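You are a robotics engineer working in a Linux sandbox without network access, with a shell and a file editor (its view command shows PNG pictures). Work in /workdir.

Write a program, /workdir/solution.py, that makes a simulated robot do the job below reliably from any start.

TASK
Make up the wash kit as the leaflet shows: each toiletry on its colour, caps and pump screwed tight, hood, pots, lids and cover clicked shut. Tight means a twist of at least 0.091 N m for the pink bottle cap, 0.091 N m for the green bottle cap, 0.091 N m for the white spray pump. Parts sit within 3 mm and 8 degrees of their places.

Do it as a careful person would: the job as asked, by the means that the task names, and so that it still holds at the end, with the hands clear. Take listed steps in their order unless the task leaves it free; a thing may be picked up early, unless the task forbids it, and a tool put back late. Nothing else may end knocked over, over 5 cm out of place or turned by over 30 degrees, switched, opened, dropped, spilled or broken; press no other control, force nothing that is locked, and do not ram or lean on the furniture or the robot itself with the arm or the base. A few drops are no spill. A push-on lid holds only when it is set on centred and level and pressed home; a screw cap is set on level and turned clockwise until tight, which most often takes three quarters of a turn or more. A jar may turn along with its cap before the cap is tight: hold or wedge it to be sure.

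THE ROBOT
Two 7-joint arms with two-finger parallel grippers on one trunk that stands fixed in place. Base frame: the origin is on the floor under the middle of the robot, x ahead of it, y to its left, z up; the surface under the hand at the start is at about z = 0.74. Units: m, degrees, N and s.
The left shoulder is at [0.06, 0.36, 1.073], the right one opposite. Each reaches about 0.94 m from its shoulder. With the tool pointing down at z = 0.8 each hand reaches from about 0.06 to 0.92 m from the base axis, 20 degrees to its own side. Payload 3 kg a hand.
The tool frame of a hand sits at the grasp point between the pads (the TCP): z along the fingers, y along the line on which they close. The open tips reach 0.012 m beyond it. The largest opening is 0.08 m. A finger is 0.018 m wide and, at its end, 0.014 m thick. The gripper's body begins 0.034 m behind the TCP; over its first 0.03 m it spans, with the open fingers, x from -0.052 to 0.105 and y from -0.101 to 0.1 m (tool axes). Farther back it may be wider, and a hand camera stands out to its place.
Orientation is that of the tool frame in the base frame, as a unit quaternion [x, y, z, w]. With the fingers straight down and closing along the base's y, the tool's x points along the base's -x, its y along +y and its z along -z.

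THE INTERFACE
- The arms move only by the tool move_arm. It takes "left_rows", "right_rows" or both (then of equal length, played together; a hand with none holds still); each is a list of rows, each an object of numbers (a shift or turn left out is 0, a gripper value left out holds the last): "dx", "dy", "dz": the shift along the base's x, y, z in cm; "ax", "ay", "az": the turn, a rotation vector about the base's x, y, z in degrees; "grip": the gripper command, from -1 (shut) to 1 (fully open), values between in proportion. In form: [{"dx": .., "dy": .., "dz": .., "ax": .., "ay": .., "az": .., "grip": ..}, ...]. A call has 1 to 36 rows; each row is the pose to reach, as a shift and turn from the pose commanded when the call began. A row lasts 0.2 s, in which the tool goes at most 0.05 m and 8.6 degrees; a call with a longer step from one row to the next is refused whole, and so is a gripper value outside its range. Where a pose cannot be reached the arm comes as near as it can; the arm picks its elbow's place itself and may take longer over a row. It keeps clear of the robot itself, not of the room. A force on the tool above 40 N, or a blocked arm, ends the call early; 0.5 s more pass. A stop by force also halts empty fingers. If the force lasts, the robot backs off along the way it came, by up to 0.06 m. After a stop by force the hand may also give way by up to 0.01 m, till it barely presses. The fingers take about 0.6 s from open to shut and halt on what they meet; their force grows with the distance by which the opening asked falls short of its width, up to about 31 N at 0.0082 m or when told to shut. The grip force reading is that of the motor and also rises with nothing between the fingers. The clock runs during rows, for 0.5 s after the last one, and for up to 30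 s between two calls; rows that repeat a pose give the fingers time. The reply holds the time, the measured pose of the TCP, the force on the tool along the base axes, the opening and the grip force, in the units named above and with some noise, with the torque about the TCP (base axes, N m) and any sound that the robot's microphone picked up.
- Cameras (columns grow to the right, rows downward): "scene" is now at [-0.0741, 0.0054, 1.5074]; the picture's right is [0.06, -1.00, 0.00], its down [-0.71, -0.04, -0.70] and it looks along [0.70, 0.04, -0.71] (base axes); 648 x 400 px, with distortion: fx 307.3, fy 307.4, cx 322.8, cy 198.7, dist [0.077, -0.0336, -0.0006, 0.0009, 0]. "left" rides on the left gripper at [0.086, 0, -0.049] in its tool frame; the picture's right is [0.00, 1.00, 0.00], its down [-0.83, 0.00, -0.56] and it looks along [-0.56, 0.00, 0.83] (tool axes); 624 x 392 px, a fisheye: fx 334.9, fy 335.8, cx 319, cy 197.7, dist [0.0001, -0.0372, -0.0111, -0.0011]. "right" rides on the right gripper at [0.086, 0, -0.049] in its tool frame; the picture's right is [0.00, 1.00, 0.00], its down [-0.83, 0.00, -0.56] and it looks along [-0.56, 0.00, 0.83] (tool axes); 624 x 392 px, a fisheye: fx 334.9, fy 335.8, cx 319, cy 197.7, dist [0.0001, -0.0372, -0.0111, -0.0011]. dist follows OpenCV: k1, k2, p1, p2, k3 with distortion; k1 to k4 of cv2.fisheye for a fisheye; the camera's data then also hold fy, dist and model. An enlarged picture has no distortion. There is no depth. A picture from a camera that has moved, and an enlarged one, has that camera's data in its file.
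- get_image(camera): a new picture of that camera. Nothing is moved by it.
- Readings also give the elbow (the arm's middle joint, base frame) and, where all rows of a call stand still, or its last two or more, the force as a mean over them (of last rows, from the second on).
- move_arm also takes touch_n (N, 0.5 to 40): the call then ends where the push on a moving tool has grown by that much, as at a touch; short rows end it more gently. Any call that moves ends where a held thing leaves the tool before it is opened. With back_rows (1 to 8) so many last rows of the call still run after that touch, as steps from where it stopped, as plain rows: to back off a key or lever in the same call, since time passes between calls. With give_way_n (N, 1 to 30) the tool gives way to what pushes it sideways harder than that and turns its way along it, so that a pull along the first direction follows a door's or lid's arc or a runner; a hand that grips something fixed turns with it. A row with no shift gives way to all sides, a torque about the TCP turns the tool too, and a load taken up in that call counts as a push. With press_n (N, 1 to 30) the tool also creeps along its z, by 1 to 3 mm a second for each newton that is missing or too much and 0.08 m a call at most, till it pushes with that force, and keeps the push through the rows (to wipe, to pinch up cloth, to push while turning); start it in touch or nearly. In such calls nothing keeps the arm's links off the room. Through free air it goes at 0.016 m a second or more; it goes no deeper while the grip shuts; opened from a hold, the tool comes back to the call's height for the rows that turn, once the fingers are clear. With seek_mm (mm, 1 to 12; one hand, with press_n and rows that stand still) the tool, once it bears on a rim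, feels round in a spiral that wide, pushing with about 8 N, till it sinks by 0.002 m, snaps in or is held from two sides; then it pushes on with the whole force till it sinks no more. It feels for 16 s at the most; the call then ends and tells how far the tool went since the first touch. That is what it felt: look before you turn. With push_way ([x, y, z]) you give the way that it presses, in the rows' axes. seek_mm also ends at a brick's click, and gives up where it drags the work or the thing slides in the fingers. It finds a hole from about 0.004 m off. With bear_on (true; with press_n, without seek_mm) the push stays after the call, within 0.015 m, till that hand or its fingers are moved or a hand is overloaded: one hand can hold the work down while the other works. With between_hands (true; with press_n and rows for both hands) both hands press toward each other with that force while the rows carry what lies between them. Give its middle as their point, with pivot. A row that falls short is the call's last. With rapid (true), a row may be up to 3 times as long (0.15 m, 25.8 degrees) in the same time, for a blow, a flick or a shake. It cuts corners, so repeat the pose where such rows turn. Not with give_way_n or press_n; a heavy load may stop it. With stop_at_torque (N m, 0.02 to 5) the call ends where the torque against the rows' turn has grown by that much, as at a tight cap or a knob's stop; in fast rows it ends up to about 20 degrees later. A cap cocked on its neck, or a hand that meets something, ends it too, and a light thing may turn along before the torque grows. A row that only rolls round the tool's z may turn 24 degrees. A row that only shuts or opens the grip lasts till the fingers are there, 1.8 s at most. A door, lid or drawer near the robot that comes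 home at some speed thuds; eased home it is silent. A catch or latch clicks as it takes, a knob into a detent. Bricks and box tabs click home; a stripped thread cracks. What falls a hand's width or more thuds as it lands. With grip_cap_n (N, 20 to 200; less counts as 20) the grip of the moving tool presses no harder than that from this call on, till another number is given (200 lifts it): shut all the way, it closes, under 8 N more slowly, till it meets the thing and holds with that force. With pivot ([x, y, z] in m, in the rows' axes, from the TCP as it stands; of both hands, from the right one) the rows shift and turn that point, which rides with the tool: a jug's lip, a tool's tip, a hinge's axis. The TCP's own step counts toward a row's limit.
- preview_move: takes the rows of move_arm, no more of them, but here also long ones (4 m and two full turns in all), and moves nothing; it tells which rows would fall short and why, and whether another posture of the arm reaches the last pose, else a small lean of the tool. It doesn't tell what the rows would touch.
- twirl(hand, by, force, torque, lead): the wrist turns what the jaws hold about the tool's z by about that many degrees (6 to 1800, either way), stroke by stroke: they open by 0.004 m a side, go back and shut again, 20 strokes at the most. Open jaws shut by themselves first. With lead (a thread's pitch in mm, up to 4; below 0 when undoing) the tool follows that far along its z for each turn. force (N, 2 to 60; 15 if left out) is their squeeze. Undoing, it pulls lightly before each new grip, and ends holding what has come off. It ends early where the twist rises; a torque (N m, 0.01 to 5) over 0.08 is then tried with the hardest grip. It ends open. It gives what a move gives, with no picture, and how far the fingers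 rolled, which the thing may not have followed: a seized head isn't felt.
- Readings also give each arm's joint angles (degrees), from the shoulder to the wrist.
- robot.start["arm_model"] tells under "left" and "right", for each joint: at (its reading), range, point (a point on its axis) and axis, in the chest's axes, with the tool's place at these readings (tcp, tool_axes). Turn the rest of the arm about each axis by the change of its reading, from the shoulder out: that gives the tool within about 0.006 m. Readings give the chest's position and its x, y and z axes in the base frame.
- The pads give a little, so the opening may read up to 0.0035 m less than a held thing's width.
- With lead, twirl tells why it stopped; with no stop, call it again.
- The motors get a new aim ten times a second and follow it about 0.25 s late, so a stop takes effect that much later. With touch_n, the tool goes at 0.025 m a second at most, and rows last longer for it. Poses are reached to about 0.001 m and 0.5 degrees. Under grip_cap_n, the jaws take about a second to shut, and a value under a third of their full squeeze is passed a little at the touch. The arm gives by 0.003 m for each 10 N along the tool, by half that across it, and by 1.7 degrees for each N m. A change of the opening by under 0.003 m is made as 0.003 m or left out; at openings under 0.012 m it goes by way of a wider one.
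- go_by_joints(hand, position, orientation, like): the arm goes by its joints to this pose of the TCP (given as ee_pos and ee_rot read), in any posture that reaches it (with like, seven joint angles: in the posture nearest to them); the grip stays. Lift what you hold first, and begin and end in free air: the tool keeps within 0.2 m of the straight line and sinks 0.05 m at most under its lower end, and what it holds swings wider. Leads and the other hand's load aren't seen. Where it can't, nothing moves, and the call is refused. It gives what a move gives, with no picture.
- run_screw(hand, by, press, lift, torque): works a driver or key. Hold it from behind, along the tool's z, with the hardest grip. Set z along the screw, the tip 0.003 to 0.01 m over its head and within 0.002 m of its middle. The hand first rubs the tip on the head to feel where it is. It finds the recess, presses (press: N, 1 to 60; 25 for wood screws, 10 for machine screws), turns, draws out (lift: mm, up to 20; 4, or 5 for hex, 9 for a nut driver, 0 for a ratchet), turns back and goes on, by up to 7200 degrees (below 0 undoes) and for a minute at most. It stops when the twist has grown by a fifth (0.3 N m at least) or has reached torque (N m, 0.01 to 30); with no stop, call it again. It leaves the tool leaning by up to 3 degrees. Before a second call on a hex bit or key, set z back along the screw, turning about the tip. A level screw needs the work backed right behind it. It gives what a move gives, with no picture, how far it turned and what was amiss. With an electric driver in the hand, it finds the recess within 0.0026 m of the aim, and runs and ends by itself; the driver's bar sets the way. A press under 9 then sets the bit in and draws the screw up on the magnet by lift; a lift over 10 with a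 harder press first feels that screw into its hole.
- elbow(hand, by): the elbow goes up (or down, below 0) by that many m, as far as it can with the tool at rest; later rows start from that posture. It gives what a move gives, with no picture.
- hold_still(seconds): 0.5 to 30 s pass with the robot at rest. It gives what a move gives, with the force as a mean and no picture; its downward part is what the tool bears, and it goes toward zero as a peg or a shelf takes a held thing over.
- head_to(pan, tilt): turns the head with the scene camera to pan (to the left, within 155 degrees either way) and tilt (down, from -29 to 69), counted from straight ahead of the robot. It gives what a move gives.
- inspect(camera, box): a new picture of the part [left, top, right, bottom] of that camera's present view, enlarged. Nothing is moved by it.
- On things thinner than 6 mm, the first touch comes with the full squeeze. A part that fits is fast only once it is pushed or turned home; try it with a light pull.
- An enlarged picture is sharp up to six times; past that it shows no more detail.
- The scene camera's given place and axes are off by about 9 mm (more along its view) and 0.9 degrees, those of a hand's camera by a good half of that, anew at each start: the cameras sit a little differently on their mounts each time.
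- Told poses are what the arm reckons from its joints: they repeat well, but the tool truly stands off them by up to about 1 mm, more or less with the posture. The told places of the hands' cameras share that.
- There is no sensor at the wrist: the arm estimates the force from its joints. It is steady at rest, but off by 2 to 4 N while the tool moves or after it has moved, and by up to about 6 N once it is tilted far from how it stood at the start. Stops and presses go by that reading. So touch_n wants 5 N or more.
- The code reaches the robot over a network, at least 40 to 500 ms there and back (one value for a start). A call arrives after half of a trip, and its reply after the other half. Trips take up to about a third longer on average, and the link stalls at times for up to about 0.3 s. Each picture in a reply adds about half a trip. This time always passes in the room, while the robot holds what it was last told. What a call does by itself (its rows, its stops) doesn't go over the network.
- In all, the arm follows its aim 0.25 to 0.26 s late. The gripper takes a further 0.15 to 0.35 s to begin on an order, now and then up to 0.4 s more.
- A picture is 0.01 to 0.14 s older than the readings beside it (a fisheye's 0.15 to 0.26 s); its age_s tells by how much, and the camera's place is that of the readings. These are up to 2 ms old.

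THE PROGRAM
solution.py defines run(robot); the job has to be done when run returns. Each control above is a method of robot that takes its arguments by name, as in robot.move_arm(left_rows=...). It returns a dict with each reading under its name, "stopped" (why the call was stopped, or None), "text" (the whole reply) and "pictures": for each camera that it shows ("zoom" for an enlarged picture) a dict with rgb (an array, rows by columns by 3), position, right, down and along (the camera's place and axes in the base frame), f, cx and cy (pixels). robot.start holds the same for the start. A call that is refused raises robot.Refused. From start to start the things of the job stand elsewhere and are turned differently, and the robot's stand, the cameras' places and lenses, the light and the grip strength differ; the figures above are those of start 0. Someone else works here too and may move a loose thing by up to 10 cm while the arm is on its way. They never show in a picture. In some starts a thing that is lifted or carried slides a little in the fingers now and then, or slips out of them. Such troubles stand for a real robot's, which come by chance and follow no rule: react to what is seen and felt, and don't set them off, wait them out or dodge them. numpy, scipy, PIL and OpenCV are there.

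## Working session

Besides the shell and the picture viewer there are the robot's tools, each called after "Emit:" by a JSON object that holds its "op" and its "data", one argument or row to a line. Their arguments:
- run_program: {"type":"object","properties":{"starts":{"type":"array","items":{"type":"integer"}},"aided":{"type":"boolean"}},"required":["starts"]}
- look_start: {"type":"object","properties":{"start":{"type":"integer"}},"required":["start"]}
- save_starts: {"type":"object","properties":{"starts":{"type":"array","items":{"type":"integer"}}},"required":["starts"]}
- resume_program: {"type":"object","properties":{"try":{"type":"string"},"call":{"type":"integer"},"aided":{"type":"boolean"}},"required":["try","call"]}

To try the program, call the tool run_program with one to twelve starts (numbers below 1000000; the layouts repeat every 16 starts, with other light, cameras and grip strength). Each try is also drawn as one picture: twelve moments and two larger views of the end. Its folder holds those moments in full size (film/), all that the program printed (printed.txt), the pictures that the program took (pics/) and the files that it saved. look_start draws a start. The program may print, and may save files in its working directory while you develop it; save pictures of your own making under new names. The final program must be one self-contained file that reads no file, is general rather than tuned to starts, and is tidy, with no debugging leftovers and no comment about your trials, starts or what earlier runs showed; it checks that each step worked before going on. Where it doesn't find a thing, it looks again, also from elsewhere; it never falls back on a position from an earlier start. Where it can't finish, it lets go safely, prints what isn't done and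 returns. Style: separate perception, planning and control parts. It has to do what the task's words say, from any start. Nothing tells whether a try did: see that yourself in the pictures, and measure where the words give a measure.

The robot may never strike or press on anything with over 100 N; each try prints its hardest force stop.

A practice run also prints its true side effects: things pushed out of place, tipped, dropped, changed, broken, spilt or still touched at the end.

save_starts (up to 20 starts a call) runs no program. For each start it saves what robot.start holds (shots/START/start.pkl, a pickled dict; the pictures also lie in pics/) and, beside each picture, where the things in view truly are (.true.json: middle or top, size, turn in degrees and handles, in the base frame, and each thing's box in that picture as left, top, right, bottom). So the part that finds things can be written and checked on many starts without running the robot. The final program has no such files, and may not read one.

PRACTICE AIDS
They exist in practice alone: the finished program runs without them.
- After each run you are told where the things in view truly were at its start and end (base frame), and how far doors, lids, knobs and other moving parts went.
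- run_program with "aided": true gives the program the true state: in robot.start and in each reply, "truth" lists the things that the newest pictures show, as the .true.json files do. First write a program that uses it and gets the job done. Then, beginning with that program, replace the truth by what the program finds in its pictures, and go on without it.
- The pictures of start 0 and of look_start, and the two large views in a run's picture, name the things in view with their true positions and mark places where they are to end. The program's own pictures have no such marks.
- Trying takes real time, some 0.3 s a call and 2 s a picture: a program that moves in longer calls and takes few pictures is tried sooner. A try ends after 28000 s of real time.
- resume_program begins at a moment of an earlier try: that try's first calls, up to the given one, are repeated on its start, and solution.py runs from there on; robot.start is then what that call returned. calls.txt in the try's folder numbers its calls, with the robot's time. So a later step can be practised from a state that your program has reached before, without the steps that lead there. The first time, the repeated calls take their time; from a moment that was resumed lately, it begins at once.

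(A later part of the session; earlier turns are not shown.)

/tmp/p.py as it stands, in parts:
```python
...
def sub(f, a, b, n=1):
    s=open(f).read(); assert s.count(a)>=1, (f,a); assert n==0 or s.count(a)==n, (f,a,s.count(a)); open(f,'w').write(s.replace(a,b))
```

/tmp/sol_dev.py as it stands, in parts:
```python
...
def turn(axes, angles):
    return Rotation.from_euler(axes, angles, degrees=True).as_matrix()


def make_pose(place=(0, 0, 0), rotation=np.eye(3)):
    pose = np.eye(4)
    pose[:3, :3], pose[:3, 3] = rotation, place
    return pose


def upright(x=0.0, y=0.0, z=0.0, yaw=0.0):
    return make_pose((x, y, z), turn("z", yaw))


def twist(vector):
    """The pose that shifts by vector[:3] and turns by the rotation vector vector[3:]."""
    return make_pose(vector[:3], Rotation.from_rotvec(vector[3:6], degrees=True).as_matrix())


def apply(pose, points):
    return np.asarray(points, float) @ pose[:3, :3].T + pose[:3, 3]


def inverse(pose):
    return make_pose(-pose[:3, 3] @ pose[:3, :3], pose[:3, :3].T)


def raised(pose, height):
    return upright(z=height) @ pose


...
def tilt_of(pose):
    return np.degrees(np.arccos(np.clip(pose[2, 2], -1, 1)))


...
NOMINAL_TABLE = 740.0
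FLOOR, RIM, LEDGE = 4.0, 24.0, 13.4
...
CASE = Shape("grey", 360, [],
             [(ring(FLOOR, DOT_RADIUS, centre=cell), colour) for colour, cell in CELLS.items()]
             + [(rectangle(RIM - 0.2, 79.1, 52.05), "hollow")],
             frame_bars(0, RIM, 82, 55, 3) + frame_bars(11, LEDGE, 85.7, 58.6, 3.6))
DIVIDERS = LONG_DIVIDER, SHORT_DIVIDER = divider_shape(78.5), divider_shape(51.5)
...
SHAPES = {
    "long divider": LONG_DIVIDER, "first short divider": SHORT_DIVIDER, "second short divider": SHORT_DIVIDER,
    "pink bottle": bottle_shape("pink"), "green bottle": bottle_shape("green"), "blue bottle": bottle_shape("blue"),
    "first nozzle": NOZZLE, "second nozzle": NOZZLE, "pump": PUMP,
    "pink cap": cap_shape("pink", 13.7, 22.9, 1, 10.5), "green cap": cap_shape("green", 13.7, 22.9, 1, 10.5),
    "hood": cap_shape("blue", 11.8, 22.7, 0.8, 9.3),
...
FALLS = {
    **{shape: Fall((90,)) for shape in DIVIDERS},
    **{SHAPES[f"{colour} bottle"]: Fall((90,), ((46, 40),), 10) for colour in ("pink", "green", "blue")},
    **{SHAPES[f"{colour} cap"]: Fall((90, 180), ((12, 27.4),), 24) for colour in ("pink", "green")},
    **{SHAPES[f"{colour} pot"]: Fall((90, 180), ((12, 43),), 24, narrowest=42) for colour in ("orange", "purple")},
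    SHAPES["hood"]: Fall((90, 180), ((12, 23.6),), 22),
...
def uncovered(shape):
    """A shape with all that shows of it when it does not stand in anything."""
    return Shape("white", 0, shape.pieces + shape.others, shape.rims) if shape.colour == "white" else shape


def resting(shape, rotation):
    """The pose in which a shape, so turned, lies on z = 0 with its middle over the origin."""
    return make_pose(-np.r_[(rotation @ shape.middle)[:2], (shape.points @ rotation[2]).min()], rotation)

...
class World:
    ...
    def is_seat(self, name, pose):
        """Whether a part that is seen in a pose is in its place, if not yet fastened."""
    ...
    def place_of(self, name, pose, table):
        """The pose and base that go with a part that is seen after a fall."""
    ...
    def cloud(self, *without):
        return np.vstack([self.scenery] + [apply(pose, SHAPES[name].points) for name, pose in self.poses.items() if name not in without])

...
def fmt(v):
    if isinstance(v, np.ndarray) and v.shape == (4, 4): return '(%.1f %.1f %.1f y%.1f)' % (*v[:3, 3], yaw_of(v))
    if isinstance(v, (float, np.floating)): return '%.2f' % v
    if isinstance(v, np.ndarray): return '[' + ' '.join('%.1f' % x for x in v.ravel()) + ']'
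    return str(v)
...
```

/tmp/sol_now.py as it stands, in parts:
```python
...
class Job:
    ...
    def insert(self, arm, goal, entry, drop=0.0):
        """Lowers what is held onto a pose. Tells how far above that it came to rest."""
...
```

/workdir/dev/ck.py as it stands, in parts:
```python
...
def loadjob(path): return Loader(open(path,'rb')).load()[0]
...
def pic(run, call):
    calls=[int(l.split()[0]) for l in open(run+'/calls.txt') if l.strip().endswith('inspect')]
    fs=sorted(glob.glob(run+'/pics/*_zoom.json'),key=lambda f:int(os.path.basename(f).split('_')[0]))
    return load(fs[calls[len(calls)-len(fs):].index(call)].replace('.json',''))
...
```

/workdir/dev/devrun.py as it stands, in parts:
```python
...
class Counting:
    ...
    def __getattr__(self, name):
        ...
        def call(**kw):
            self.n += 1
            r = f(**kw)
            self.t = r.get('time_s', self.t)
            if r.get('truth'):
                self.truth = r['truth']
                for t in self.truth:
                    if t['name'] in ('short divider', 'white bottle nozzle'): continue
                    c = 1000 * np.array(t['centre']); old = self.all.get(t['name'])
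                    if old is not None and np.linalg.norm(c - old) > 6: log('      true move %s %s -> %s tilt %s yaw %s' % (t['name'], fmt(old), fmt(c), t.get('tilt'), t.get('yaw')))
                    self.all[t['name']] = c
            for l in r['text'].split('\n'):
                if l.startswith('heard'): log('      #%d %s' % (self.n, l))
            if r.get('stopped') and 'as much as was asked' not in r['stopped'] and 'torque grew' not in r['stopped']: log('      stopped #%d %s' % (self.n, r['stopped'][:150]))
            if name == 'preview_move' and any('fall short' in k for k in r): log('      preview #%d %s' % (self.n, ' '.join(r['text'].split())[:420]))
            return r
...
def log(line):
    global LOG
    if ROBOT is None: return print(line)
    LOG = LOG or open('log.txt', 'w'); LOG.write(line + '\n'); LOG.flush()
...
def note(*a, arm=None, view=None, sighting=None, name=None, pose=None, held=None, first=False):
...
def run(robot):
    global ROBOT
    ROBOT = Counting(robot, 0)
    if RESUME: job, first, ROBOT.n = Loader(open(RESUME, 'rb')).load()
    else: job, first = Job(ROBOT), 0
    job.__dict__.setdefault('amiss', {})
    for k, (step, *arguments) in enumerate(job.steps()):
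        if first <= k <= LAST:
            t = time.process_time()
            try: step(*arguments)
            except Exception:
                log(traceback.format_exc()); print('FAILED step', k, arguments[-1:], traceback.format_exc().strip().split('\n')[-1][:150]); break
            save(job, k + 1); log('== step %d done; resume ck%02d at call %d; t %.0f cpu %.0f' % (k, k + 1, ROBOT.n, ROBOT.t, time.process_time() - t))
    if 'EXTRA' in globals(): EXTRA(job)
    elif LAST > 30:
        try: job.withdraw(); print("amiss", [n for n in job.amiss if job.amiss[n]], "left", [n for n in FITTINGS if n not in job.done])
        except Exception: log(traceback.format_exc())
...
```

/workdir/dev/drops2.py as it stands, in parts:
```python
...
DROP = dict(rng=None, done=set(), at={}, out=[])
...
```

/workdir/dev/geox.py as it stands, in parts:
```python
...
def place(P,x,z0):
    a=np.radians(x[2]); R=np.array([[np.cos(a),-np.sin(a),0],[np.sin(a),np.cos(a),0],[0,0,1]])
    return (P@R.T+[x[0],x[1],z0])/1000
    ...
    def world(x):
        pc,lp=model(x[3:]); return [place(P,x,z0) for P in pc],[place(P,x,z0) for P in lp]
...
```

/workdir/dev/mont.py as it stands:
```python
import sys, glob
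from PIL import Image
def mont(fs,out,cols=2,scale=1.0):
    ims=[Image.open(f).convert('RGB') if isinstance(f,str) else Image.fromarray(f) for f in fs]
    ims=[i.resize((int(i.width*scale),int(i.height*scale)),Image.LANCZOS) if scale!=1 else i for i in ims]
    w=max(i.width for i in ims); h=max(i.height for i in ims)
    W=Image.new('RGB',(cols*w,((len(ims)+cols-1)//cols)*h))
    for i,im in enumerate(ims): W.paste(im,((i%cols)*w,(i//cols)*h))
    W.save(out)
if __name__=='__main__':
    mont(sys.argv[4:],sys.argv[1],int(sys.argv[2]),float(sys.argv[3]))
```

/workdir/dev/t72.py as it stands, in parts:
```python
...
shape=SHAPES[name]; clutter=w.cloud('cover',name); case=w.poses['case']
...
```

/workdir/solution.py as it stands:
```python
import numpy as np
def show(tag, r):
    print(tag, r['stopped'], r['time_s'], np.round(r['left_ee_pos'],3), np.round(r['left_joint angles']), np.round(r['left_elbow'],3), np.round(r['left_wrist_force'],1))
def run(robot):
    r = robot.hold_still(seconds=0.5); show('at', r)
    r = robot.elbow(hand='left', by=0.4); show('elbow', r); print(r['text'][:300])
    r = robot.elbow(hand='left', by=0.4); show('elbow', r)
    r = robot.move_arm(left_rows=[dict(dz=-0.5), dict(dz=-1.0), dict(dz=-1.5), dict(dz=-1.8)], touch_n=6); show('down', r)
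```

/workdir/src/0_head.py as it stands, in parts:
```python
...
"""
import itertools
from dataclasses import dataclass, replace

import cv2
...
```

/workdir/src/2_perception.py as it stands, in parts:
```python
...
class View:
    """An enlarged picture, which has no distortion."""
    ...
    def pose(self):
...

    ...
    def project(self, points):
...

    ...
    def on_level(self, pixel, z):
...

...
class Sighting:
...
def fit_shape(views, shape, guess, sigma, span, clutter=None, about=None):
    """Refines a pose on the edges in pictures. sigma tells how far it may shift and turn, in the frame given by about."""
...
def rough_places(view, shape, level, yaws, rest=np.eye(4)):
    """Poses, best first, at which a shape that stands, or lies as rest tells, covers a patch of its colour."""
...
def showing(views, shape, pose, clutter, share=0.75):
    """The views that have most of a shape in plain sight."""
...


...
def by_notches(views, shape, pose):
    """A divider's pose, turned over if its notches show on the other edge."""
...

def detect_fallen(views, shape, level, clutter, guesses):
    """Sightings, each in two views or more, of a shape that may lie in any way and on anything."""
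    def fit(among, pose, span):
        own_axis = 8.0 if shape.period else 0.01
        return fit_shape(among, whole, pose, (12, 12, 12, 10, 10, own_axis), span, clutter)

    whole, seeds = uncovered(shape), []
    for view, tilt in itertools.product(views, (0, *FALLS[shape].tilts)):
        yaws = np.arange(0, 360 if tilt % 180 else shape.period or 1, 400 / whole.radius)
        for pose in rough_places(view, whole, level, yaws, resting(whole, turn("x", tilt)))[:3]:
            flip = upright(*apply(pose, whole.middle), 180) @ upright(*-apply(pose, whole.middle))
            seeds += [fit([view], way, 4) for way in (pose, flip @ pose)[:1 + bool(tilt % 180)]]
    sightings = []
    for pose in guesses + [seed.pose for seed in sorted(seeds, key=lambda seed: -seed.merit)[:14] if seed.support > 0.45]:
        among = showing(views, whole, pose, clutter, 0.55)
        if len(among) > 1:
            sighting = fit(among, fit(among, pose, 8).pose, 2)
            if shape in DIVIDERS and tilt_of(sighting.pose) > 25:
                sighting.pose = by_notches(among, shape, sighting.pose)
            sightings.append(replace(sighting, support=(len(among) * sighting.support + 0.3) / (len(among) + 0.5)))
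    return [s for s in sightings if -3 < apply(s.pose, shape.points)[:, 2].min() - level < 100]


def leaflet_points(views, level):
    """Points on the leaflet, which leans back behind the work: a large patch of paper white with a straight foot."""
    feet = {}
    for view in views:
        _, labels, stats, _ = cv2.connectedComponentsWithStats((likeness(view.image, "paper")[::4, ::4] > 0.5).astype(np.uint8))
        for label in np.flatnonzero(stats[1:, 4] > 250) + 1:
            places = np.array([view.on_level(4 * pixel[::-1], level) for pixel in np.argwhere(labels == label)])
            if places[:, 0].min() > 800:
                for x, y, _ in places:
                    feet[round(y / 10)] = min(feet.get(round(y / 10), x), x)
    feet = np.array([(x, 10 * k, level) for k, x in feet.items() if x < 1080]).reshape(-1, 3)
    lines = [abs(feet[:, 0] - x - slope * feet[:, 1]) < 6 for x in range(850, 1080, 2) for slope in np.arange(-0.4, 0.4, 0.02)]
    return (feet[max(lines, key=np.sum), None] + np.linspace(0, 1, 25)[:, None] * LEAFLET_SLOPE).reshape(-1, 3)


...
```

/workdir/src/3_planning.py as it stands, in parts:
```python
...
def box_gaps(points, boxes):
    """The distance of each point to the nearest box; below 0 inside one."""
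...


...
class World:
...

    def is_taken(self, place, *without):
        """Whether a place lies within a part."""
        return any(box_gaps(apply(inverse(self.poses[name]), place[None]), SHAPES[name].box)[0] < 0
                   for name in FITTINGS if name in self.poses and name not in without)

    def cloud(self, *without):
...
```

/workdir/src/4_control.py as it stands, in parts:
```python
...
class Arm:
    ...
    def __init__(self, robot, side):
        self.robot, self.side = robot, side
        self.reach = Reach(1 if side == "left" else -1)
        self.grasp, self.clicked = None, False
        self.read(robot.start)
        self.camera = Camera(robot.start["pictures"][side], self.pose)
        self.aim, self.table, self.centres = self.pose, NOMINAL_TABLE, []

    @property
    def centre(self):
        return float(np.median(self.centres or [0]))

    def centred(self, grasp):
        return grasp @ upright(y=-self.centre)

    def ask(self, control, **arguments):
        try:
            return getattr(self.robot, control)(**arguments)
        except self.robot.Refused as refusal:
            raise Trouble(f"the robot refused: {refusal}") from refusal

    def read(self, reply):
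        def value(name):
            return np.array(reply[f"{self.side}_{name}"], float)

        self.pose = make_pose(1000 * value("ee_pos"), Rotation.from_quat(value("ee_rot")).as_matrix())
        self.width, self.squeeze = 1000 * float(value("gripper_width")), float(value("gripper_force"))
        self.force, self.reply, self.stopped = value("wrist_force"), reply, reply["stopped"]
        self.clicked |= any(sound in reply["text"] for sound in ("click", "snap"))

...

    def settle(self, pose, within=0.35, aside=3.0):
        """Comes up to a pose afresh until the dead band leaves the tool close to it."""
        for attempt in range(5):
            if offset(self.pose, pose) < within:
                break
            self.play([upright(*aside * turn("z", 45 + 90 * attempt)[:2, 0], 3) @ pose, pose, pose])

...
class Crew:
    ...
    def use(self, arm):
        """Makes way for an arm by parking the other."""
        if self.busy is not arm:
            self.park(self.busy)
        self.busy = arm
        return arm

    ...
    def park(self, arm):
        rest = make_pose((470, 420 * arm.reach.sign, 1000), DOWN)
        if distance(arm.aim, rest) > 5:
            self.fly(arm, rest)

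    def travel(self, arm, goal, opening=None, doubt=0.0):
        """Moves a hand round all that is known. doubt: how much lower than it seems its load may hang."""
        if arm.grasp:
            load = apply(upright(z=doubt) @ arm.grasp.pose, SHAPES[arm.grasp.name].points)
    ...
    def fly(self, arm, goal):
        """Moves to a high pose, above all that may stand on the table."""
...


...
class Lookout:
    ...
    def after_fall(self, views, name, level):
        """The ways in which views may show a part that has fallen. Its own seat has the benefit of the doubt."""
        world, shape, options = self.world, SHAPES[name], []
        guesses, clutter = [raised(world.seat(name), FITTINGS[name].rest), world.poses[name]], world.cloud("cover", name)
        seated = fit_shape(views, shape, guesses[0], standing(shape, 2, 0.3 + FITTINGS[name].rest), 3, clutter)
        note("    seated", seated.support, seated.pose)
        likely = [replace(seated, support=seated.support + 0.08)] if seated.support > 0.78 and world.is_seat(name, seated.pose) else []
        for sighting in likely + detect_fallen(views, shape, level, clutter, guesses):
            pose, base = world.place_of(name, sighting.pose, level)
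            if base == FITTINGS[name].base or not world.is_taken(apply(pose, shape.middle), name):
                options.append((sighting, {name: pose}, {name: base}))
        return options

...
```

View /tmp/m72.png

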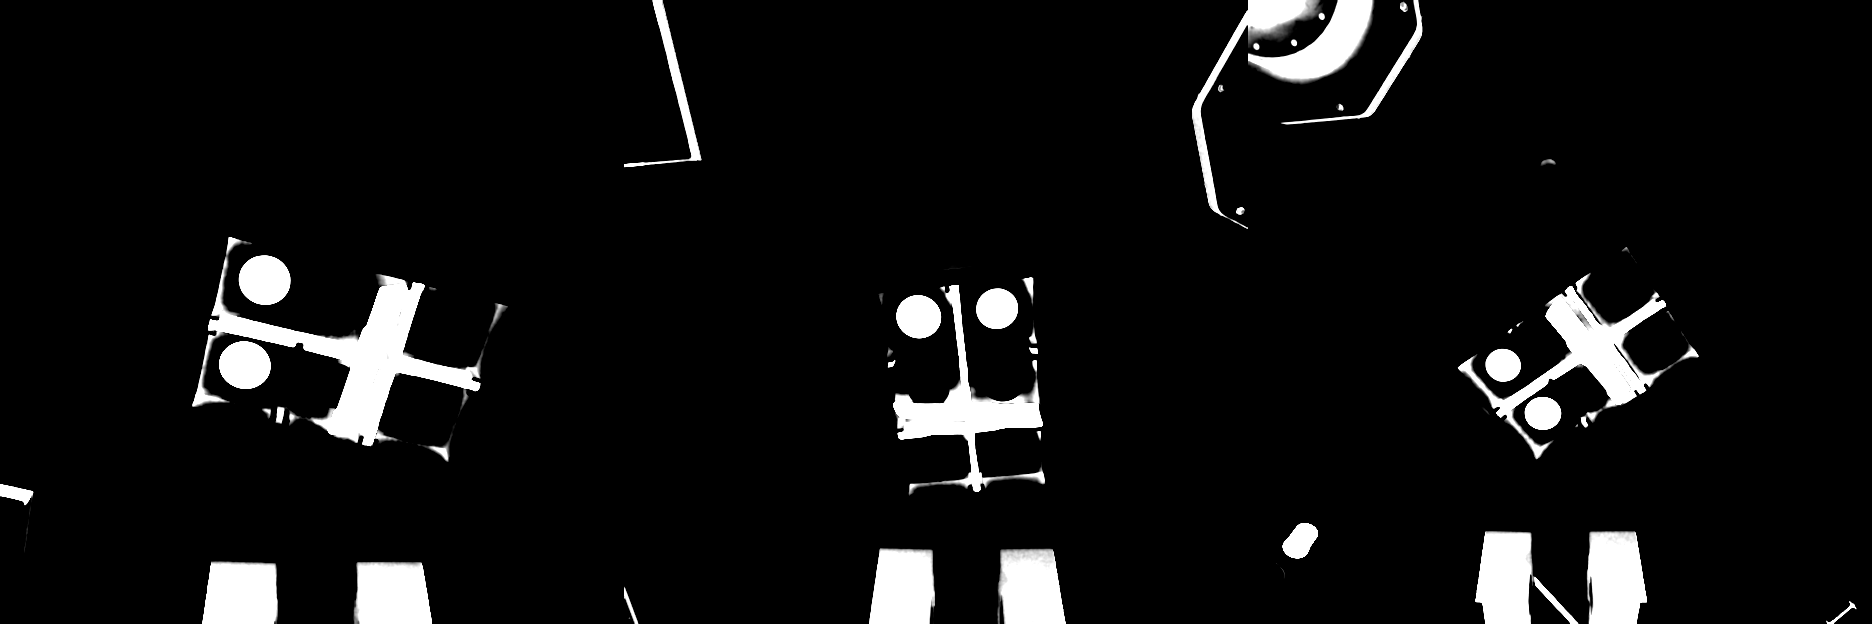

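```bash
cd /workdir; cp -r src src_v5; cat dev/p.py; python3 - <<'EOF'
import sys; sys.path.insert(0,'dev')
from p import sub
sub('src/3_planning.py','''    def is_taken(self, place, *without):
        """Whether a place lies within a part."""
        return any(box_gaps(apply(inverse(self.poses[name]), place[None]), SHAPES[name].box)[0] < 0
                   for name in FITTINGS if name in self.poses and name not in without)
''','''    def is_taken(self, name, pose):
        """Whether most of a part, in a pose, would lie within another one or along the cover's rim."""
        points = apply(pose, SHAPES[name].points)
        return any(np.median(box_gaps(apply(inverse(self.poses[other]), points), SHAPES[other].box)) < (8 if other == "cover" else 2)
                   for other in FITTINGS if other in self.poses and other != name)
''')
sub('src/4_control.py','not world.is_taken(apply(pose, shape.middle), name)','not world.is_taken(name, pose)')
sub('src/2_perception.py','''def detect_fallen(views, shape, level, clutter, guesses):
    """Sightings, each in two views or more, of a shape that may lie in any way and on anything."""''','''def detect_fallen(views, shape, level, clutter, guesses, case):
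    """Sightings, each in two views or more, of a shape that may lie in any way, on the table or on the case."""''')
sub('src/2_perception.py','''            seeds += [fit([view], way, 4) for way in (pose, flip @ pose)[:1 + bool(tilt % 180)]]
    sightings = []
''','''            seeds += [fit([view], way, 4) for way in (pose, flip @ pose)[:1 + bool(tilt % 180)]]
            middle = apply(pose, whole.middle)
            on_top = view.on_level(view.project(middle), middle[2] + RIM - FLOOR)
            if (abs(apply(inverse(case), on_top)[:2]) < CASE.box[0, 1:4:2]).all():
                guesses = guesses + [upright(*(on_top - middle)) @ pose]
    sightings = []
''')
sub('src/4_control.py','detect_fallen(views, shape, level, clutter, guesses)','detect_fallen(views, shape, level, clutter, guesses, world.poses["case"])')
EOF
sed -i '/^shape=SHAPES/,$d' dev/t72.py; python3 dev/t72.py; grep -n "detect_fallen\|is_taken" dev/*.py src/*.py
```

```text
import re
def sub(f, a, b, n=1):
    s=open(f).read(); assert s.count(a)>=1, (f,a); assert n==0 or s.count(a)==n, (f,a,s.count(a)); open(f,'w').write(s.replace(a,b))
#0     seated 0.16 (673.2 -56.4 743.3 y-13.1)
4 2.367147922515869
0.88 (687.0 -4.7 763.4 y166.3) [684.71 -13.82 761.8 ] 100 {'second short divider': 'fallen'}
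0.88 (686.9 -4.7 763.5 y166.7) [684.69 -13.8  761.61] 102 {'second short divider': 'fallen'}
0.64 (685.0 -14.5 750.4 y-105.4) [681.63 -15.46 759.23] 22 {'second short divider': 'fallen'}
0.25 (674.0 -56.0 741.5 y-13.7) [673.75 -56.01 751.03] 2 {'second short divider': None}
#0     seated 0.18 (673.4 -56.4 743.8 y-13.1)
5 4.669090270996094
0.84 (683.6 -8.7 773.1 y164.8) [681.6  -17.39 769.72] 110 {'second short divider': 'fallen'}
0.83 (683.7 -8.8 772.6 y163.7) [681.64 -17.49 769.34] 110 {'second short divider': 'fallen'}
0.83 (683.6 -8.7 772.9 y164.7) [681.62 -17.41 769.61] 110 {'second short divider': 'fallen'}
0.83 (683.4 -8.5 773.5 y165.3) [681.46 -17.22 770.2 ] 110 {'second short divider': 'fallen'}
0.22 (673.0 -59.0 742.3 y-12.9) [673.37 -57.62 751.74] 9 {'second short divider': 'fallen'}
dev/tfall.py:12:        t=time.time(); S=sorted(detect_fallen(views,shape,arm.table,clutter),key=lambda s:-s.merit); t=time.time()-t
src/2_perception.py:405:def detect_fallen(views, shape, level, clutter, guesses, case):
src/3_planning.py:702:    def is_taken(self, name, pose):
src/4_control.py:274:        for sighting in likely + detect_fallen(views, shape, level, clutter, guesses, world.poses["case"]):
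src/4_control.py:276:            if base == FITTINGS[name].base or not world.is_taken(name, pose):
```

```bash
cd /workdir; python3 - <<'EOF'
import sys; sys.path.insert(0,'dev')
from p import sub
sub('src/2_perception.py','''                guesses = guesses + [upright(*(on_top - middle)) @ pose]
''','''                leans = (0, -40, 40) if shape in DIVIDERS and tilt else (0,)
                guesses = guesses + [make_pose(on_top, pose[:3, :3] @ turn("x", lean)) @ upright(*-whole.middle) for lean in leans]
''')
EOF
python3 dev/t72.py; cat dev/tfall.py; cat dev/drops2.py; cat mk.sh
```

```text
#0     seated 0.16 (673.2 -56.4 743.3 y-13.1)
6 3.018866539001465
0.88 (687.0 -4.7 763.4 y166.3) [684.71 -13.82 761.8 ] 100 {'second short divider': 'fallen'}
0.88 (686.9 -4.7 763.5 y166.7) [684.69 -13.8  761.61] 102 {'second short divider': 'fallen'}
0.86 (686.9 -5.2 764.6 y166.4) [684.77 -14.01 761.76] 107 {'second short divider': 'fallen'}
0.86 (686.9 -5.2 764.7 y166.5) [684.73 -14.02 761.8 ] 108 {'second short divider': 'fallen'}
0.64 (685.0 -14.5 750.4 y-105.4) [681.63 -15.46 759.23] 22 {'second short divider': 'fallen'}
#0     seated 0.18 (673.4 -56.4 743.8 y-13.1)
12 6.0714123249053955
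0.85 (683.8 -9.3 764.2 y164.7) [682.38 -17.5  768.91] 60 {'second short divider': 'fallen'}
0.85 (683.9 -9.1 771.6 y160.9) [681.67 -17.75 768.23] 110 {'second short divider': 'fallen'}
0.84 (683.6 -8.8 772.6 y163.0) [681.56 -17.52 769.17] 111 {'second short divider': 'fallen'}
0.84 (683.7 -8.9 772.5 y162.9) [681.59 -17.55 769.1 ] 111 {'second short divider': 'fallen'}
0.84 (683.7 -8.9 772.5 y163.1) [681.63 -17.55 769.13] 111 {'second short divider': 'fallen'}
import sys; sys.path.insert(0,'/workdir/dev')
from ck import *
import time
tiles=[]
for s in map(int,sys.argv[1:]):
    run='/workdir/runs/041_start%d'%s; job=loadjob(run+'/ck02.pkl')
    for r in pickle.load(open(run+'/drops.pkl','rb')):
        n=r['name']; arm=getattr(job.crew,r['side']); T=r['truth']; shape=SHAPES[n]
        calls=[int(l.split()[0]) for l in open(run+'/calls.txt') if l.strip().endswith('inspect')]; k=calls.index(r['call'])
        views=[View(pic(run,c),arm.camera) for c in calls[k-1:k+1]]
        clutter=np.vstack([apply(p,SHAPES[m].points) for m,p in r['poses'].items() if m!=n and m!='cover' and (m not in FITTINGS or r['bases'].get(m)!=FITTINGS[m].base)])
        t=time.time(); S=sorted(detect_fallen(views,shape,arm.table,clutter),key=lambda s:-s.merit); t=time.time()-t
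        line='%d %-20s %.1fs true %s |'%(s,n,t,T and (fmt(1000*np.array(T['centre'])),T['tilt']))
        if T: S.sort(key=lambda s:np.linalg.norm(s.pose[:2,3]-1000*np.array(T['centre'][:2]))>60)
        shown=[]
        for q in S:
            c=apply(q.pose,(0,0,shape.height/2))
            if any(np.linalg.norm(c-d)<8 and z@q.pose[:3,2]>.9 for d,z in shown) or len(shown)>1: continue
            shown.append((c,q.pose[:3,2])); line+=' %.2f/%.2f t%.0f %s'%(q.support,q.merit,tilt_of(q.pose),fmt(c-1000*np.array(T['centre'])) if T else fmt(np.rint(c)))
        print(line)

# ---- harness: lets parts go during the carry, as a slip would
DROP = dict(rng=None, done=set(), at={}, out=[])
_carry = Handler.carry
def carry(self, arm, goal, entry):
    name = arm.grasp.name
    if DROP['rng'] is None: DROP['rng'] = np.random.default_rng(int(abs(self.world.poses['tube'][0, 3]) * 100) + SEED)
    rng = DROP['rng']
    if name in DROP['done'] or name != DROP.get('now') or name not in DROPPING: return _carry(self, arm, goal, entry)
    DROP['done'].add(name)
    if rng.random() > DROPPING[name]: return _carry(self, arm, goal, entry)
    DROP['at'][name] = ROBOT.n
    self.lookout.watch_hold(arm)
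    load = apply(arm.grasp.pose, SHAPES[name].points)
    corners = plan_carry(arm.reach, self.crew.obstacles(arm, name), arm.aim, raised(goal, entry + 20) @ inverse(arm.grasp.pose), arm.width, load)
    poses, start = [], arm.aim
    for corner in corners:
        line = [start] + (corner if isinstance(corner, list) else [corner])
        poses, start = poses + arm.reach.paced(line, 120) + line[-1:], line[-1]
    k = int(rng.integers(2, max(3, int(len(poses) * FAR))))
    over = [j for j, p in enumerate(poses[:-3]) if j > 1 and floor_gap(footprint(SHAPES[name], p @ arm.grasp.pose), footprint(CASE, self.world.poses['case'])) < 0]
    if OVER and over: k = int(rng.choice(over))
    while k > 30:
        arm.play(poses[:25]); poses, k = poses[25:], k - 25
    grasp, held = arm.grasp, poses[k] @ arm.grasp.pose
    arm.grasp = None
    arm.play(poses[:k + 3], grasp.hold.width + 8, k)
    arm.grasp = grasp
    log('DROP %s row %d/%d at %s gap to case %.0f' % (name, k, len(poses), fmt(held), floor_gap(footprint(SHAPES[name], held), footprint(CASE, self.world.poses['case']))))
    raise Missing(name)
Handler.carry = carry
_pack = Job.pack
def pack(self, name):
    DROP['now'] = name
    _pack(self, name)
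    if name in DROP['at']: DROP['out'].append('%s:%d' % (name, ROBOT.n - DROP['at'][name])); log('RESCUED %s' % name)
Job.pack = pack
def run(robot):
    global ROBOT
    ROBOT = Counting(robot, 0)
    if RESUME: job, first, ROBOT.n = Loader(open(RESUME, 'rb')).load()
    else: job, first = Job(ROBOT), 0
    DROP['done'] = set(); lost = job.__dict__.setdefault('lost', set()); out = DROP['out']
    for k, (step, *arguments) in enumerate(job.steps()):
        if first <= k <= LAST:
            t, names = time.process_time(), []
            if arguments:
                lost |= {n for n in arguments[0] if {FITTINGS[n].base, FITTINGS[n].mark} & lost}
                names = [n for n in arguments[0] if n not in lost]; arguments = [names]
            elif lost: break
            try: step(*arguments)
            except Exception:
                gone = [n for n in names if n not in job.done]; lost |= set(gone)
                log(traceback.format_exc()); log('LOST %s' % gone); out.append('LOST %s %s' % (gone, traceback.format_exc().strip().split('\n')[-1][-70:]))
                if not names or OVER: save(job, 20); break
                try:
                    if job.crew.busy.grasp: job.handler.put_back(job.crew.busy)
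                    job.crew.busy.move(raised(job.crew.busy.aim, 60), speed=100)
                except Exception: log(traceback.format_exc()); break
            save(job, k + 1); log('== step %d done; resume ck%02d at call %d; t %.0f cpu %.0f' % (k, k + 1, ROBOT.n, ROBOT.t, time.process_time() - t))
    print('; '.join(out), [n for n in job.amiss if job.amiss[n]])
    try: job.withdraw()
    except Exception: log(traceback.format_exc())
#!/bin/bash
# mk.sh LAST [checkpoint] [extra file]
cd /workdir; cat src/[0-9]*.py dev/devrun.py $3 > solution.py
if [ -n "$2" ]; then echo "RESUME='/workdir/$2'" >> solution.py; else echo "RESUME=None" >> solution.py; fi
echo "LAST=$1" >> solution.py; python3 -m py_compile solution.py
```

```bash
cd /workdir; python3 - <<'EOF'
import sys,re; sys.path.insert(0,'dev')
from p import sub
s=open('src/2_perception.py').read()
a=s.index('def detect_fallen('); b=s.index('def leaflet_points(')
s=s[:a]+'''def detect_fallen(views, shape, level, clutter, guesses, case, is_free):
    """Sightings, each in two views or more, of a shape that may lie in any way, on the table or on the case."""
    def fit(among, pose, span):
        own_axis = 8.0 if shape.period else 0.01
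        return fit_shape(among, whole, pose, (12, 12, 12, 10, 10, own_axis), span, clutter)

    def agreed(poses):
        for pose in poses:
            among = showing(views, whole, pose, clutter, 0.55)
            if len(among) > 1:
                sighting = fit(among, fit(among, pose, 8).pose, 2)
                if shape in DIVIDERS and tilt_of(sighting.pose) > 25:
                    sighting.pose = by_notches(among, shape, sighting.pose)
                if -3 < apply(sighting.pose, shape.points)[:, 2].min() - level < 100 and is_free(sighting.pose):
                    yield replace(sighting, support=(len(among) * sighting.support + 0.3) / (len(among) + 0.5))

    whole, seeds, guesses = uncovered(shape), [], list(guesses)
    for view, tilt in itertools.product(views, (0, *FALLS[shape].tilts)):
        yaws = np.arange(0, 360 if tilt % 180 else shape.period or 1, 400 / whole.radius)
        for pose in rough_places(view, whole, level, yaws, resting(whole, turn("x", tilt)))[:3]:
            middle = apply(pose, whole.middle)
            ways = (pose, upright(*middle, 180) @ upright(*-middle) @ pose)[:1 + bool(tilt % 180)]
            seeds += [fit([view], way, 4) for way in ways]
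            on_top = view.on_level(view.project(middle), middle[2] + RIM - FLOOR)
            if (abs(apply(inverse(case), on_top)[:2]) < CASE.box[0, 1:4:2]).all():
                guesses += [upright(*(on_top - middle)) @ way for way in ways]
    sightings = list(agreed(guesses + [seed.pose for seed in sorted(seeds, key=lambda seed: -seed.merit)[:14] if seed.support > 0.45]))
    if sightings and shape in DIVIDERS:
        best = max(sightings, key=lambda sighting: sighting.merit).pose
        sightings += agreed(raised(best @ twist((*shape.middle, lean, 0, 0)) @ upright(*-shape.middle), lift)
                            for lean in (-45, 0, 45) for lift in (-5, 0, 5))
    return sightings


'''+s[b:]
open('src/2_perception.py','w').write(s)
sub('src/4_control.py','''        world, shape, options = self.world, SHAPES[name], []
        guesses, clutter =''','''        def is_free(pose):
            return world.is_seat(name, pose) or not world.is_taken(name, pose)

        world, shape, options = self.world, SHAPES[name], []
        guesses, clutter =''')
sub('src/4_control.py','''guesses, world.poses["case"]):
            pose, base = world.place_of(name, sighting.pose, level)
            if base == FITTINGS[name].base or not world.is_taken(name, pose):
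                options.append((sighting, {name: pose}, {name: base}))
''','''guesses, world.poses["case"], is_free):
            pose, base = world.place_of(name, sighting.pose, level)
            options.append((sighting, {name: pose}, {name: base}))
''')
EOF
python3 dev/t72.py
cat > /tmp/t72b.py <<'EOF'
import sys; sys.path.insert(0,'/workdir/dev')
from ck import *
job=loadjob('/workdir/runs/050_start72/ck20.pkl'); w=job.world; name='second short divider'
arm=job.crew.right
for calls in ((282,284,286),(288,290,292),(318,320,322)):
    try:
        views=[View(pic('/workdir/runs/050_start72',c),arm.camera) for c in calls]
    except ValueError as e: print(e); continue
    opts=job.lookout.after_fall(views,name,arm.table)
    for s,p,b in sorted(opts,key=lambda o:-o[0].merit)[:3]: print(calls,'%.2f'%s.support, fmt(s.pose), apply(s.pose,SHAPES[name].middle), '%.0f'%tilt_of(s.pose), b)
EOF
python3 /tmp/t72b.py
```

```text
#0     seated 0.16 (673.2 -56.4 743.3 y-13.1)
15 3.3455793857574463
0.88 (687.0 -4.7 763.4 y166.3) [684.71 -13.82 761.8 ] 100 {'second short divider': 'fallen'}
0.88 (686.9 -4.9 763.9 y166.3) [684.7  -13.94 761.94] 102 {'second short divider': 'fallen'}
0.88 (687.0 -4.7 763.6 y-13.6) [684.72 -13.84 761.78] 101 {'second short divider': 'fallen'}
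0.88 (686.9 -4.7 763.5 y166.7) [684.69 -13.8  761.61] 102 {'second short divider': 'fallen'}
0.88 (686.9 -4.7 763.6 y-13.5) [684.69 -13.79 761.68] 102 {'second short divider': 'fallen'}
#0     seated 0.18 (673.4 -56.4 743.8 y-13.1)
19 6.653329133987427
0.85 (684.1 -9.5 772.0 y160.5) [681.88 -17.95 768.19] 113 {'second short divider': 'fallen'}
0.84 (684.0 -9.2 771.7 y160.3) [681.73 -17.81 768.19] 112 {'second short divider': 'fallen'}
0.84 (683.7 -8.9 772.5 y162.9) [681.62 -17.55 769.1 ] 111 {'second short divider': 'fallen'}
0.84 (683.7 -8.9 772.5 y162.8) [681.62 -17.55 769.13] 111 {'second short divider': 'fallen'}
0.84 (683.7 -8.8 772.7 y163.5) [681.66 -17.51 769.29] 111 {'second short divider': 'fallen'}
#0     seated 0.00 (674.2 -56.0 748.1 y-13.9)
(282, 284, 286) 0.43 (920.5 -352.4 743.1 y75.2) [ 911.4  -349.79  744.14] 84 {'second short divider': 'fallen'}
(282, 284, 286) 0.43 (923.2 -352.4 740.0 y75.2) [ 914.1  -349.87  741.  ] 84 {'second short divider': 'fallen'}
(282, 284, 286) 0.43 (905.0 -347.3 742.0 y-106.7) [ 914.1  -349.87  741.  ] 96 {'second short divider': 'fallen'}
#0     seated 0.00 (674.2 -56.0 748.1 y-13.9)
#0     seated 0.00 (674.2 -56.0 748.1 y-13.9)
```

```bash
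cd /workdir; cat > /tmp/t72c.py <<'EOF'
import sys; sys.path.insert(0,'/workdir/dev')
from ck import *
job=loadjob('/workdir/runs/050_start72/ck20.pkl'); w=job.world; name='second short divider'
w.poses[name]=upright(688.3,-6.7,740,-21.7); w.bases[name]='rack'
arm=job.crew.right; shape=SHAPES[name]; clutter=w.cloud('cover',name)
V=[View(pic('/workdir/runs/050_start72',c),arm.camera) for c in (268,270,272)]
for views in (V[:2],V):
    opts=job.lookout.after_fall(views,name,arm.table); best=max(opts,key=lambda o:o[0].merit)[0].pose; mid=apply(best,shape.middle)
    for spans in ((8,2),(4,2)):
        out=[]
        for lean,yaw,lift in itertools.product((-50,0,50),(-7,0,7),(-5,0)):
            p=upright(*mid)@upright(z=lift,yaw=yaw)@make_pose(rotation=best[:3,:3]@turn('x',lean))@upright(*-shape.middle)
            for sp in spans:
                s=fit_shape(views,shape,p,(12,12,12,10,10,8),sp,clutter); p=s.pose
            out.append('%d/%d/%d:%.2f t%.0f'%(lean,yaw,lift,s.support,tilt_of(p)))
        print(len(views),spans,' '.join(out))
EOF
python3 /tmp/t72c.py
```

```text
#0     seated 0.16 (673.2 -56.4 743.3 y-13.1)
2 (8, 2) -50/-7/-5:0.88 t146 -50/-7/0:0.88 t147 -50/0/-5:0.79 t146 -50/0/0:0.81 t145 -50/7/-5:0.87 t132 -50/7/0:0.88 t125 0/-7/-5:0.99 t96 0/-7/0:0.99 t96 0/0/-5:0.95 t102 0/0/0:0.95 t102 0/7/-5:0.90 t102 0/7/0:0.91 t106 50/-7/-5:1.00 t59 50/-7/0:1.00 t59 50/0/-5:0.74 t53 50/0/0:0.73 t53 50/7/-5:0.84 t60 50/7/0:0.85 t61
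2 (4, 2) -50/-7/-5:0.88 t147 -50/-7/0:0.84 t142 -50/0/-5:0.81 t146 -50/0/0:0.83 t145 -50/7/-5:0.88 t132 -50/7/0:0.87 t133 0/-7/-5:0.98 t96 0/-7/0:0.96 t95 0/0/-5:0.95 t102 0/0/0:0.93 t102 0/7/-5:0.87 t103 0/7/0:0.90 t101 50/-7/-5:1.00 t59 50/-7/0:1.00 t59 50/0/-5:0.93 t59 50/0/0:0.73 t53 50/7/-5:0.82 t60 50/7/0:0.81 t60
#0     seated 0.18 (673.4 -56.4 743.8 y-13.1)
3 (8, 2) -50/-7/-5:0.79 t143 -50/-7/0:0.81 t146 -50/0/-5:0.77 t146 -50/0/0:0.79 t146 -50/7/-5:0.82 t152 -50/7/0:0.83 t155 0/-7/-5:0.92 t95 0/-7/0:0.91 t95 0/0/-5:0.89 t110 0/0/0:0.88 t111 0/7/-5:0.83 t106 0/7/0:0.86 t110 50/-7/-5:1.00 t58 50/-7/0:1.00 t58 50/0/-5:0.99 t58 50/0/0:0.99 t58 50/7/-5:0.83 t66 50/7/0:0.78 t65
3 (4, 2) -50/-7/-5:0.82 t145 -50/-7/0:0.82 t139 -50/0/-5:0.93 t122 -50/0/0:0.76 t145 -50/7/-5:0.81 t159 -50/7/0:0.82 t123 0/-7/-5:0.92 t95 0/-7/0:0.91 t95 0/0/-5:0.88 t110 0/0/0:0.89 t110 0/7/-5:0.86 t110 0/7/0:0.86 t110 50/-7/-5:0.99 t58 50/-7/0:0.99 t58 50/0/-5:0.99 t58 50/0/0:0.91 t86 50/7/-5:0.86 t104 50/7/0:0.85 t104
```

```bash
cd /workdir; python3 - <<'EOF'
import sys,re; sys.path.insert(0,'dev')
from p import sub
sub('src/2_perception.py','''        sightings += agreed(raised(best @ twist((*shape.middle, lean, 0, 0)) @ upright(*-shape.middle), lift)
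                            for lean in (-45, 0, 45) for lift in (-5, 0, 5))
''','''        sightings += agreed(upright(*apply(best, shape.middle), yaw) @ make_pose(rotation=best[:3, :3] @ turn("x", lean))
                            @ upright(*-shape.middle) for lean in (-50, 0, 50) for yaw in (-7, 0, 7))
''')
sub('src/4_control.py','''        self.aim, self.table, self.centres = self.pose, NOMINAL_TABLE, []
''','''        self.aim, self.table, self.centres, self.first_joints = self.pose, NOMINAL_TABLE, [], self.joints
''')
sub('src/4_control.py','''    def centred(self, grasp):''','''    @property
    def is_contorted(self):
        """Whether the shoulder has gone over into its mirrored posture, in which the elbow tends to hang low."""
        return abs(self.joints[[0, 2]]).max() > 90

    def centred(self, grasp):''')
sub('src/4_control.py','''        self.force, self.reply, self.stopped = value("wrist_force"), reply, reply["stopped"]
''','''        self.force, self.joints, self.reply, self.stopped = value("wrist_force"), value("joint angles"), reply, reply["stopped"]
''')
sub('src/4_control.py','''    def settle(self, pose''','''    def unwind(self):
        """Comes back to the posture of the start, if it can, with the tool where it is."""
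        with suppress(Trouble):
            self.read(self.ask("go_by_joints", hand=self.side, position=list(self.reply[f"{self.side}_ee_pos"]),
                               orientation=list(self.reply[f"{self.side}_ee_rot"]), like=self.first_joints.tolist()))
            self.aim = self.pose
            note("  unwound", self.side, self.joints, self.stopped)

    def settle(self, pose''')
sub('src/4_control.py','''        if self.busy is not arm:
            self.park(self.busy)''','''        if self.busy is not arm or arm.is_contorted and not arm.grasp:
            self.park(self.busy)''')
sub('src/4_control.py','''            self.fly(arm, rest)

''','''            self.fly(arm, rest)
        if arm.is_contorted:
            arm.unwind()

''')
sub('src/0_head.py','import itertools\n','import itertools\nfrom contextlib import suppress\n')
sub('dev/devrun.py','''            for l in r['text'].split('\\n'):''','''            for s in ('left', 'right'):
                if s + '_joint angles' in r:
                    j = np.array(r[s + '_joint angles']); state = (abs(j[[0, 2]]).max() > 90, r[s + '_elbow'][2] < 1.17)
                    if state != self.all.get(s, (False, False)): log('      POSTURE #%d %s %s elbow %s' % (self.n, s, fmt(np.rint(j)), fmt(1000 * np.array(r[s + '_elbow']))))
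                    self.all[s] = state
            for l in r['text'].split('\\n'):''')
sub('dev/devrun.py','''    job.__dict__.setdefault('amiss', {})
''','''    job.__dict__.setdefault('amiss', {}); upgrade(job)
''')
open('dev/devrun.py','a').write('''def upgrade(job):
    for arm in job.crew.arms:
        arm.__dict__.setdefault('joints', np.array(arm.reply[arm.side + '_joint angles'])); arm.__dict__.setdefault('first_joints', np.array([5., -20, 5, 140, 0, 60, 10]))
''')
sub('dev/drops2.py',"    DROP['done'] = set(); lost","    upgrade(job); DROP['done'] = set(); lost")
EOF
python3 dev/t72.py | head -12; grep "== step" runs/050_start71/log.txt runs/050_start72/log.txt; tail -3 runs/050_start71/solution.py; cat dev/dry.py | head -80
```

```text
#0     seated 0.16 (673.2 -56.4 743.3 y-13.1)
14 3.4800772666931152
0.91 (687.5 -8.1 768.2 y154.7) [684.81 -17.22 767.23] 96 {'second short divider': 'fallen'}
0.88 (687.0 -4.7 763.4 y166.3) [684.71 -13.82 761.8 ] 100 {'second short divider': 'fallen'}
0.88 (686.9 -4.9 763.9 y166.3) [684.7  -13.94 761.94] 102 {'second short divider': 'fallen'}
0.88 (687.0 -4.7 763.6 y-13.6) [684.72 -13.84 761.78] 101 {'second short divider': 'fallen'}
0.88 (686.9 -4.7 763.5 y166.7) [684.69 -13.8  761.61] 102 {'second short divider': 'fallen'}
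#0     seated 0.18 (673.4 -56.4 743.8 y-13.1)
19 6.762492895126343
0.93 (686.0 -10.8 757.9 y158.8) [685.21 -18.89 762.93] 58 {'second short divider': 'fallen'}
0.88 (685.5 -10.0 771.9 y158.8) [683.13 -17.76 766.84] 122 {'second short divider': 'fallen'}
0.87 (688.0 -5.5 762.6 y159.2) [684.81 -14.47 761.84] 95 {'second short divider': 'fallen'}
runs/050_start71/log.txt:== step 0 done; resume ck01 at call 61; t 151 cpu 33
runs/050_start71/log.txt:== step 1 done; resume ck02 at call 99; t 215 cpu 2
runs/050_start71/log.txt:== step 2 done; resume ck03 at call 188; t 410 cpu 29
runs/050_start71/log.txt:== step 3 done; resume ck04 at call 318; t 691 cpu 35
runs/050_start72/log.txt:== step 0 done; resume ck01 at call 61; t 156 cpu 33
runs/050_start72/log.txt:== step 1 done; resume ck02 at call 98; t 223 cpu 4
runs/050_start72/log.txt:== step 2 done; resume ck03 at call 126; t 274 cpu 7
RESUME=None
LAST=5
SEED=3;FAR=.85;OVER=True;DROPPING={n:(.25 if 'nozzle' in n else 1 if n=='pump' else .55) for n in FITTINGS if n!='cover'}
"""dry run of the planning on random layouts: dry.py FROM TO (below 16: the known ones)"""
import sys; sys.path.insert(0,'/workdir/dev')
from ck import *
import sol_dev as S, time, copy
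LAY=pickle.load(open('/workdir/dev/layouts.pkl','rb'))
def layout(seed):
    rng=np.random.default_rng(seed); keys=sorted(LAY)
    def leaflet(sc):
        f=sc[sc[:,2]<745]; f=f[(f[:,1]>-200)|(f[:,0]>990)]
        lines=[abs(f[:,0]-x-s*f[:,1])<6 for x in range(850,1080,2) for s in np.arange(-.4,.4,.02)]
        return f[max(lines,key=np.sum)]
    if seed in LAY:
        poses,bases,sc=copy.deepcopy(LAY[seed]); f=leaflet(sc)
        poses={n:upright(*p[:2,3],740+(BOARDS[bases[n]][n][2,3] if bases.get(n) else 0),yaw_of(p)) for n,p in poses.items()}
    else:
      while True:
        f=leaflet(LAY[rng.choice(keys)][2]); poses={}; bases={}
        prints=[(f[:,:2]@BEARINGS).max(axis=0)]
        for n in ['case','rack','stand','cover']+[n for n in SEARCH_ORDER if n not in ('rack','stand','cover')]:
            for k in range(200):
                p=LAY[rng.choice(keys)][0][n]
                p=upright(*p[:2,3]+rng.normal(0,12,2),740,yaw_of(LAY[rng.choice(keys)][0][n])+rng.normal(0,4))
                fp=footprint(SHAPES[n],p)
                if p[0,3]>545 and min(floor_gap(fp,o) for o in prints)>19: break
            else: break
            poses[n]=p; prints.append(fp)
            for m,slot in BOARDS.get(n,{}).items(): poses[m]=p@slot; bases[m]=n
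        else: break
    return poses,bases,(f[:,None]+np.linspace(0,1,25)[:,None]*LEAFLET_SLOPE).reshape(-1,3)
class Fake:
    start=pickle.load(open('/workdir/shots/0/start.pkl','rb'))
LINES=[]
S.note=lambda *a,**k: LINES.append(' '.join(fmt(v) for v in a))
def play(self,poses,opening=None,wait=0,**o):
    self.pose=self.aim=poses[-1]; self.stopped=None; self.force=np.zeros(3)
    for p in poses:
        sp,ro,be,_=self.reach.posture(p)
        if sp>718 or abs(ro)>160: LINES.append('REACH %s %.0f %.0f %.0f'%(fmt(p),sp,ro,be)); break
    if opening is not None: self.width=opening
S.Arm.play=play
def grip(self,opening):
    self.width=opening+2.5 if opening<self.width else opening; self.squeeze=10
    if getattr(self,'expect',None) and opening<self.expect: self.width=self.expect
S.Arm.grip=grip
take0=S.Handler.take
def take(self,arm,name,way,*a): arm.expect=way.hold.width; take0(self,arm,name,way,*a)
S.Handler.take=take
S.Arm.can_reach=lambda self,*c: True
S.Arm.look=lambda self,p: None
S.Arm.settle=lambda *a,**k: None
S.Lookout.sight=lambda self,arm,view,name,*a: Sighting(self.world.poses[name],1.0)
S.Lookout.read_label=S.Lookout.look_over=S.Lookout.watch_hold=lambda *a: None
S.Lookout.lie_of=lambda self,arm,name: self.world.seat(name)
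def lower(self,arm,goal,entry,rest=0,drop=0,*a,**k):
    tool=goal@inverse(arm.grasp.pose); arm.play([raised(tool,drop)]); arm.clicked=False; return tool
S.Handler.lower=lower
S.Job.check_slots=lambda *a: None
S.Handler.screw=lambda *a: None
def push(self,arm,tool,forces): arm.clicked=len(forces)>1
S.Handler.push=push
def dry(seed,verbose=False):
    LINES.clear(); job=Job(Fake()); w=job.world; w.poses,w.bases,w.scenery=layout(seed); t=time.time(); res='ok'
    for arm in job.crew.arms: arm.table=740.0
    try:
        for step,*a in job.steps()[1:]: step(*a)
        job.withdraw()
    except Exception as e:
        res='FAIL %s %r'%(a[-1:],e)
        if verbose or not isinstance(e,Trouble): traceback.print_exc()
    ev=[l[:60] for l in LINES if l.startswith(('TROUBLE','REACH'))]; moved=[l.split('(')[0][10:-1] for l in LINES if l.startswith('set aside')]
    print(seed,res,'%.0fs'%(time.time()-t),'moved',moved,[e.replace('TROUBLE there is no way to take the','B') for e in ev[:6]],flush=True)
    if verbose: print('\n'.join(l for l in LINES if 'plan' in l or l[0]!=' '))
    return job
if __name__=='__main__':
    if len(sys.argv)==2: dry(int(sys.argv[1]),True)
    else:
        for s in range(*map(int,sys.argv[1:])): dry(s)
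```

```bash
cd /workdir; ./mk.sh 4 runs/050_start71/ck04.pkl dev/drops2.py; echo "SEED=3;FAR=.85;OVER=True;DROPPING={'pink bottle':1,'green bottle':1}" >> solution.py
```

```text
(no output)
```

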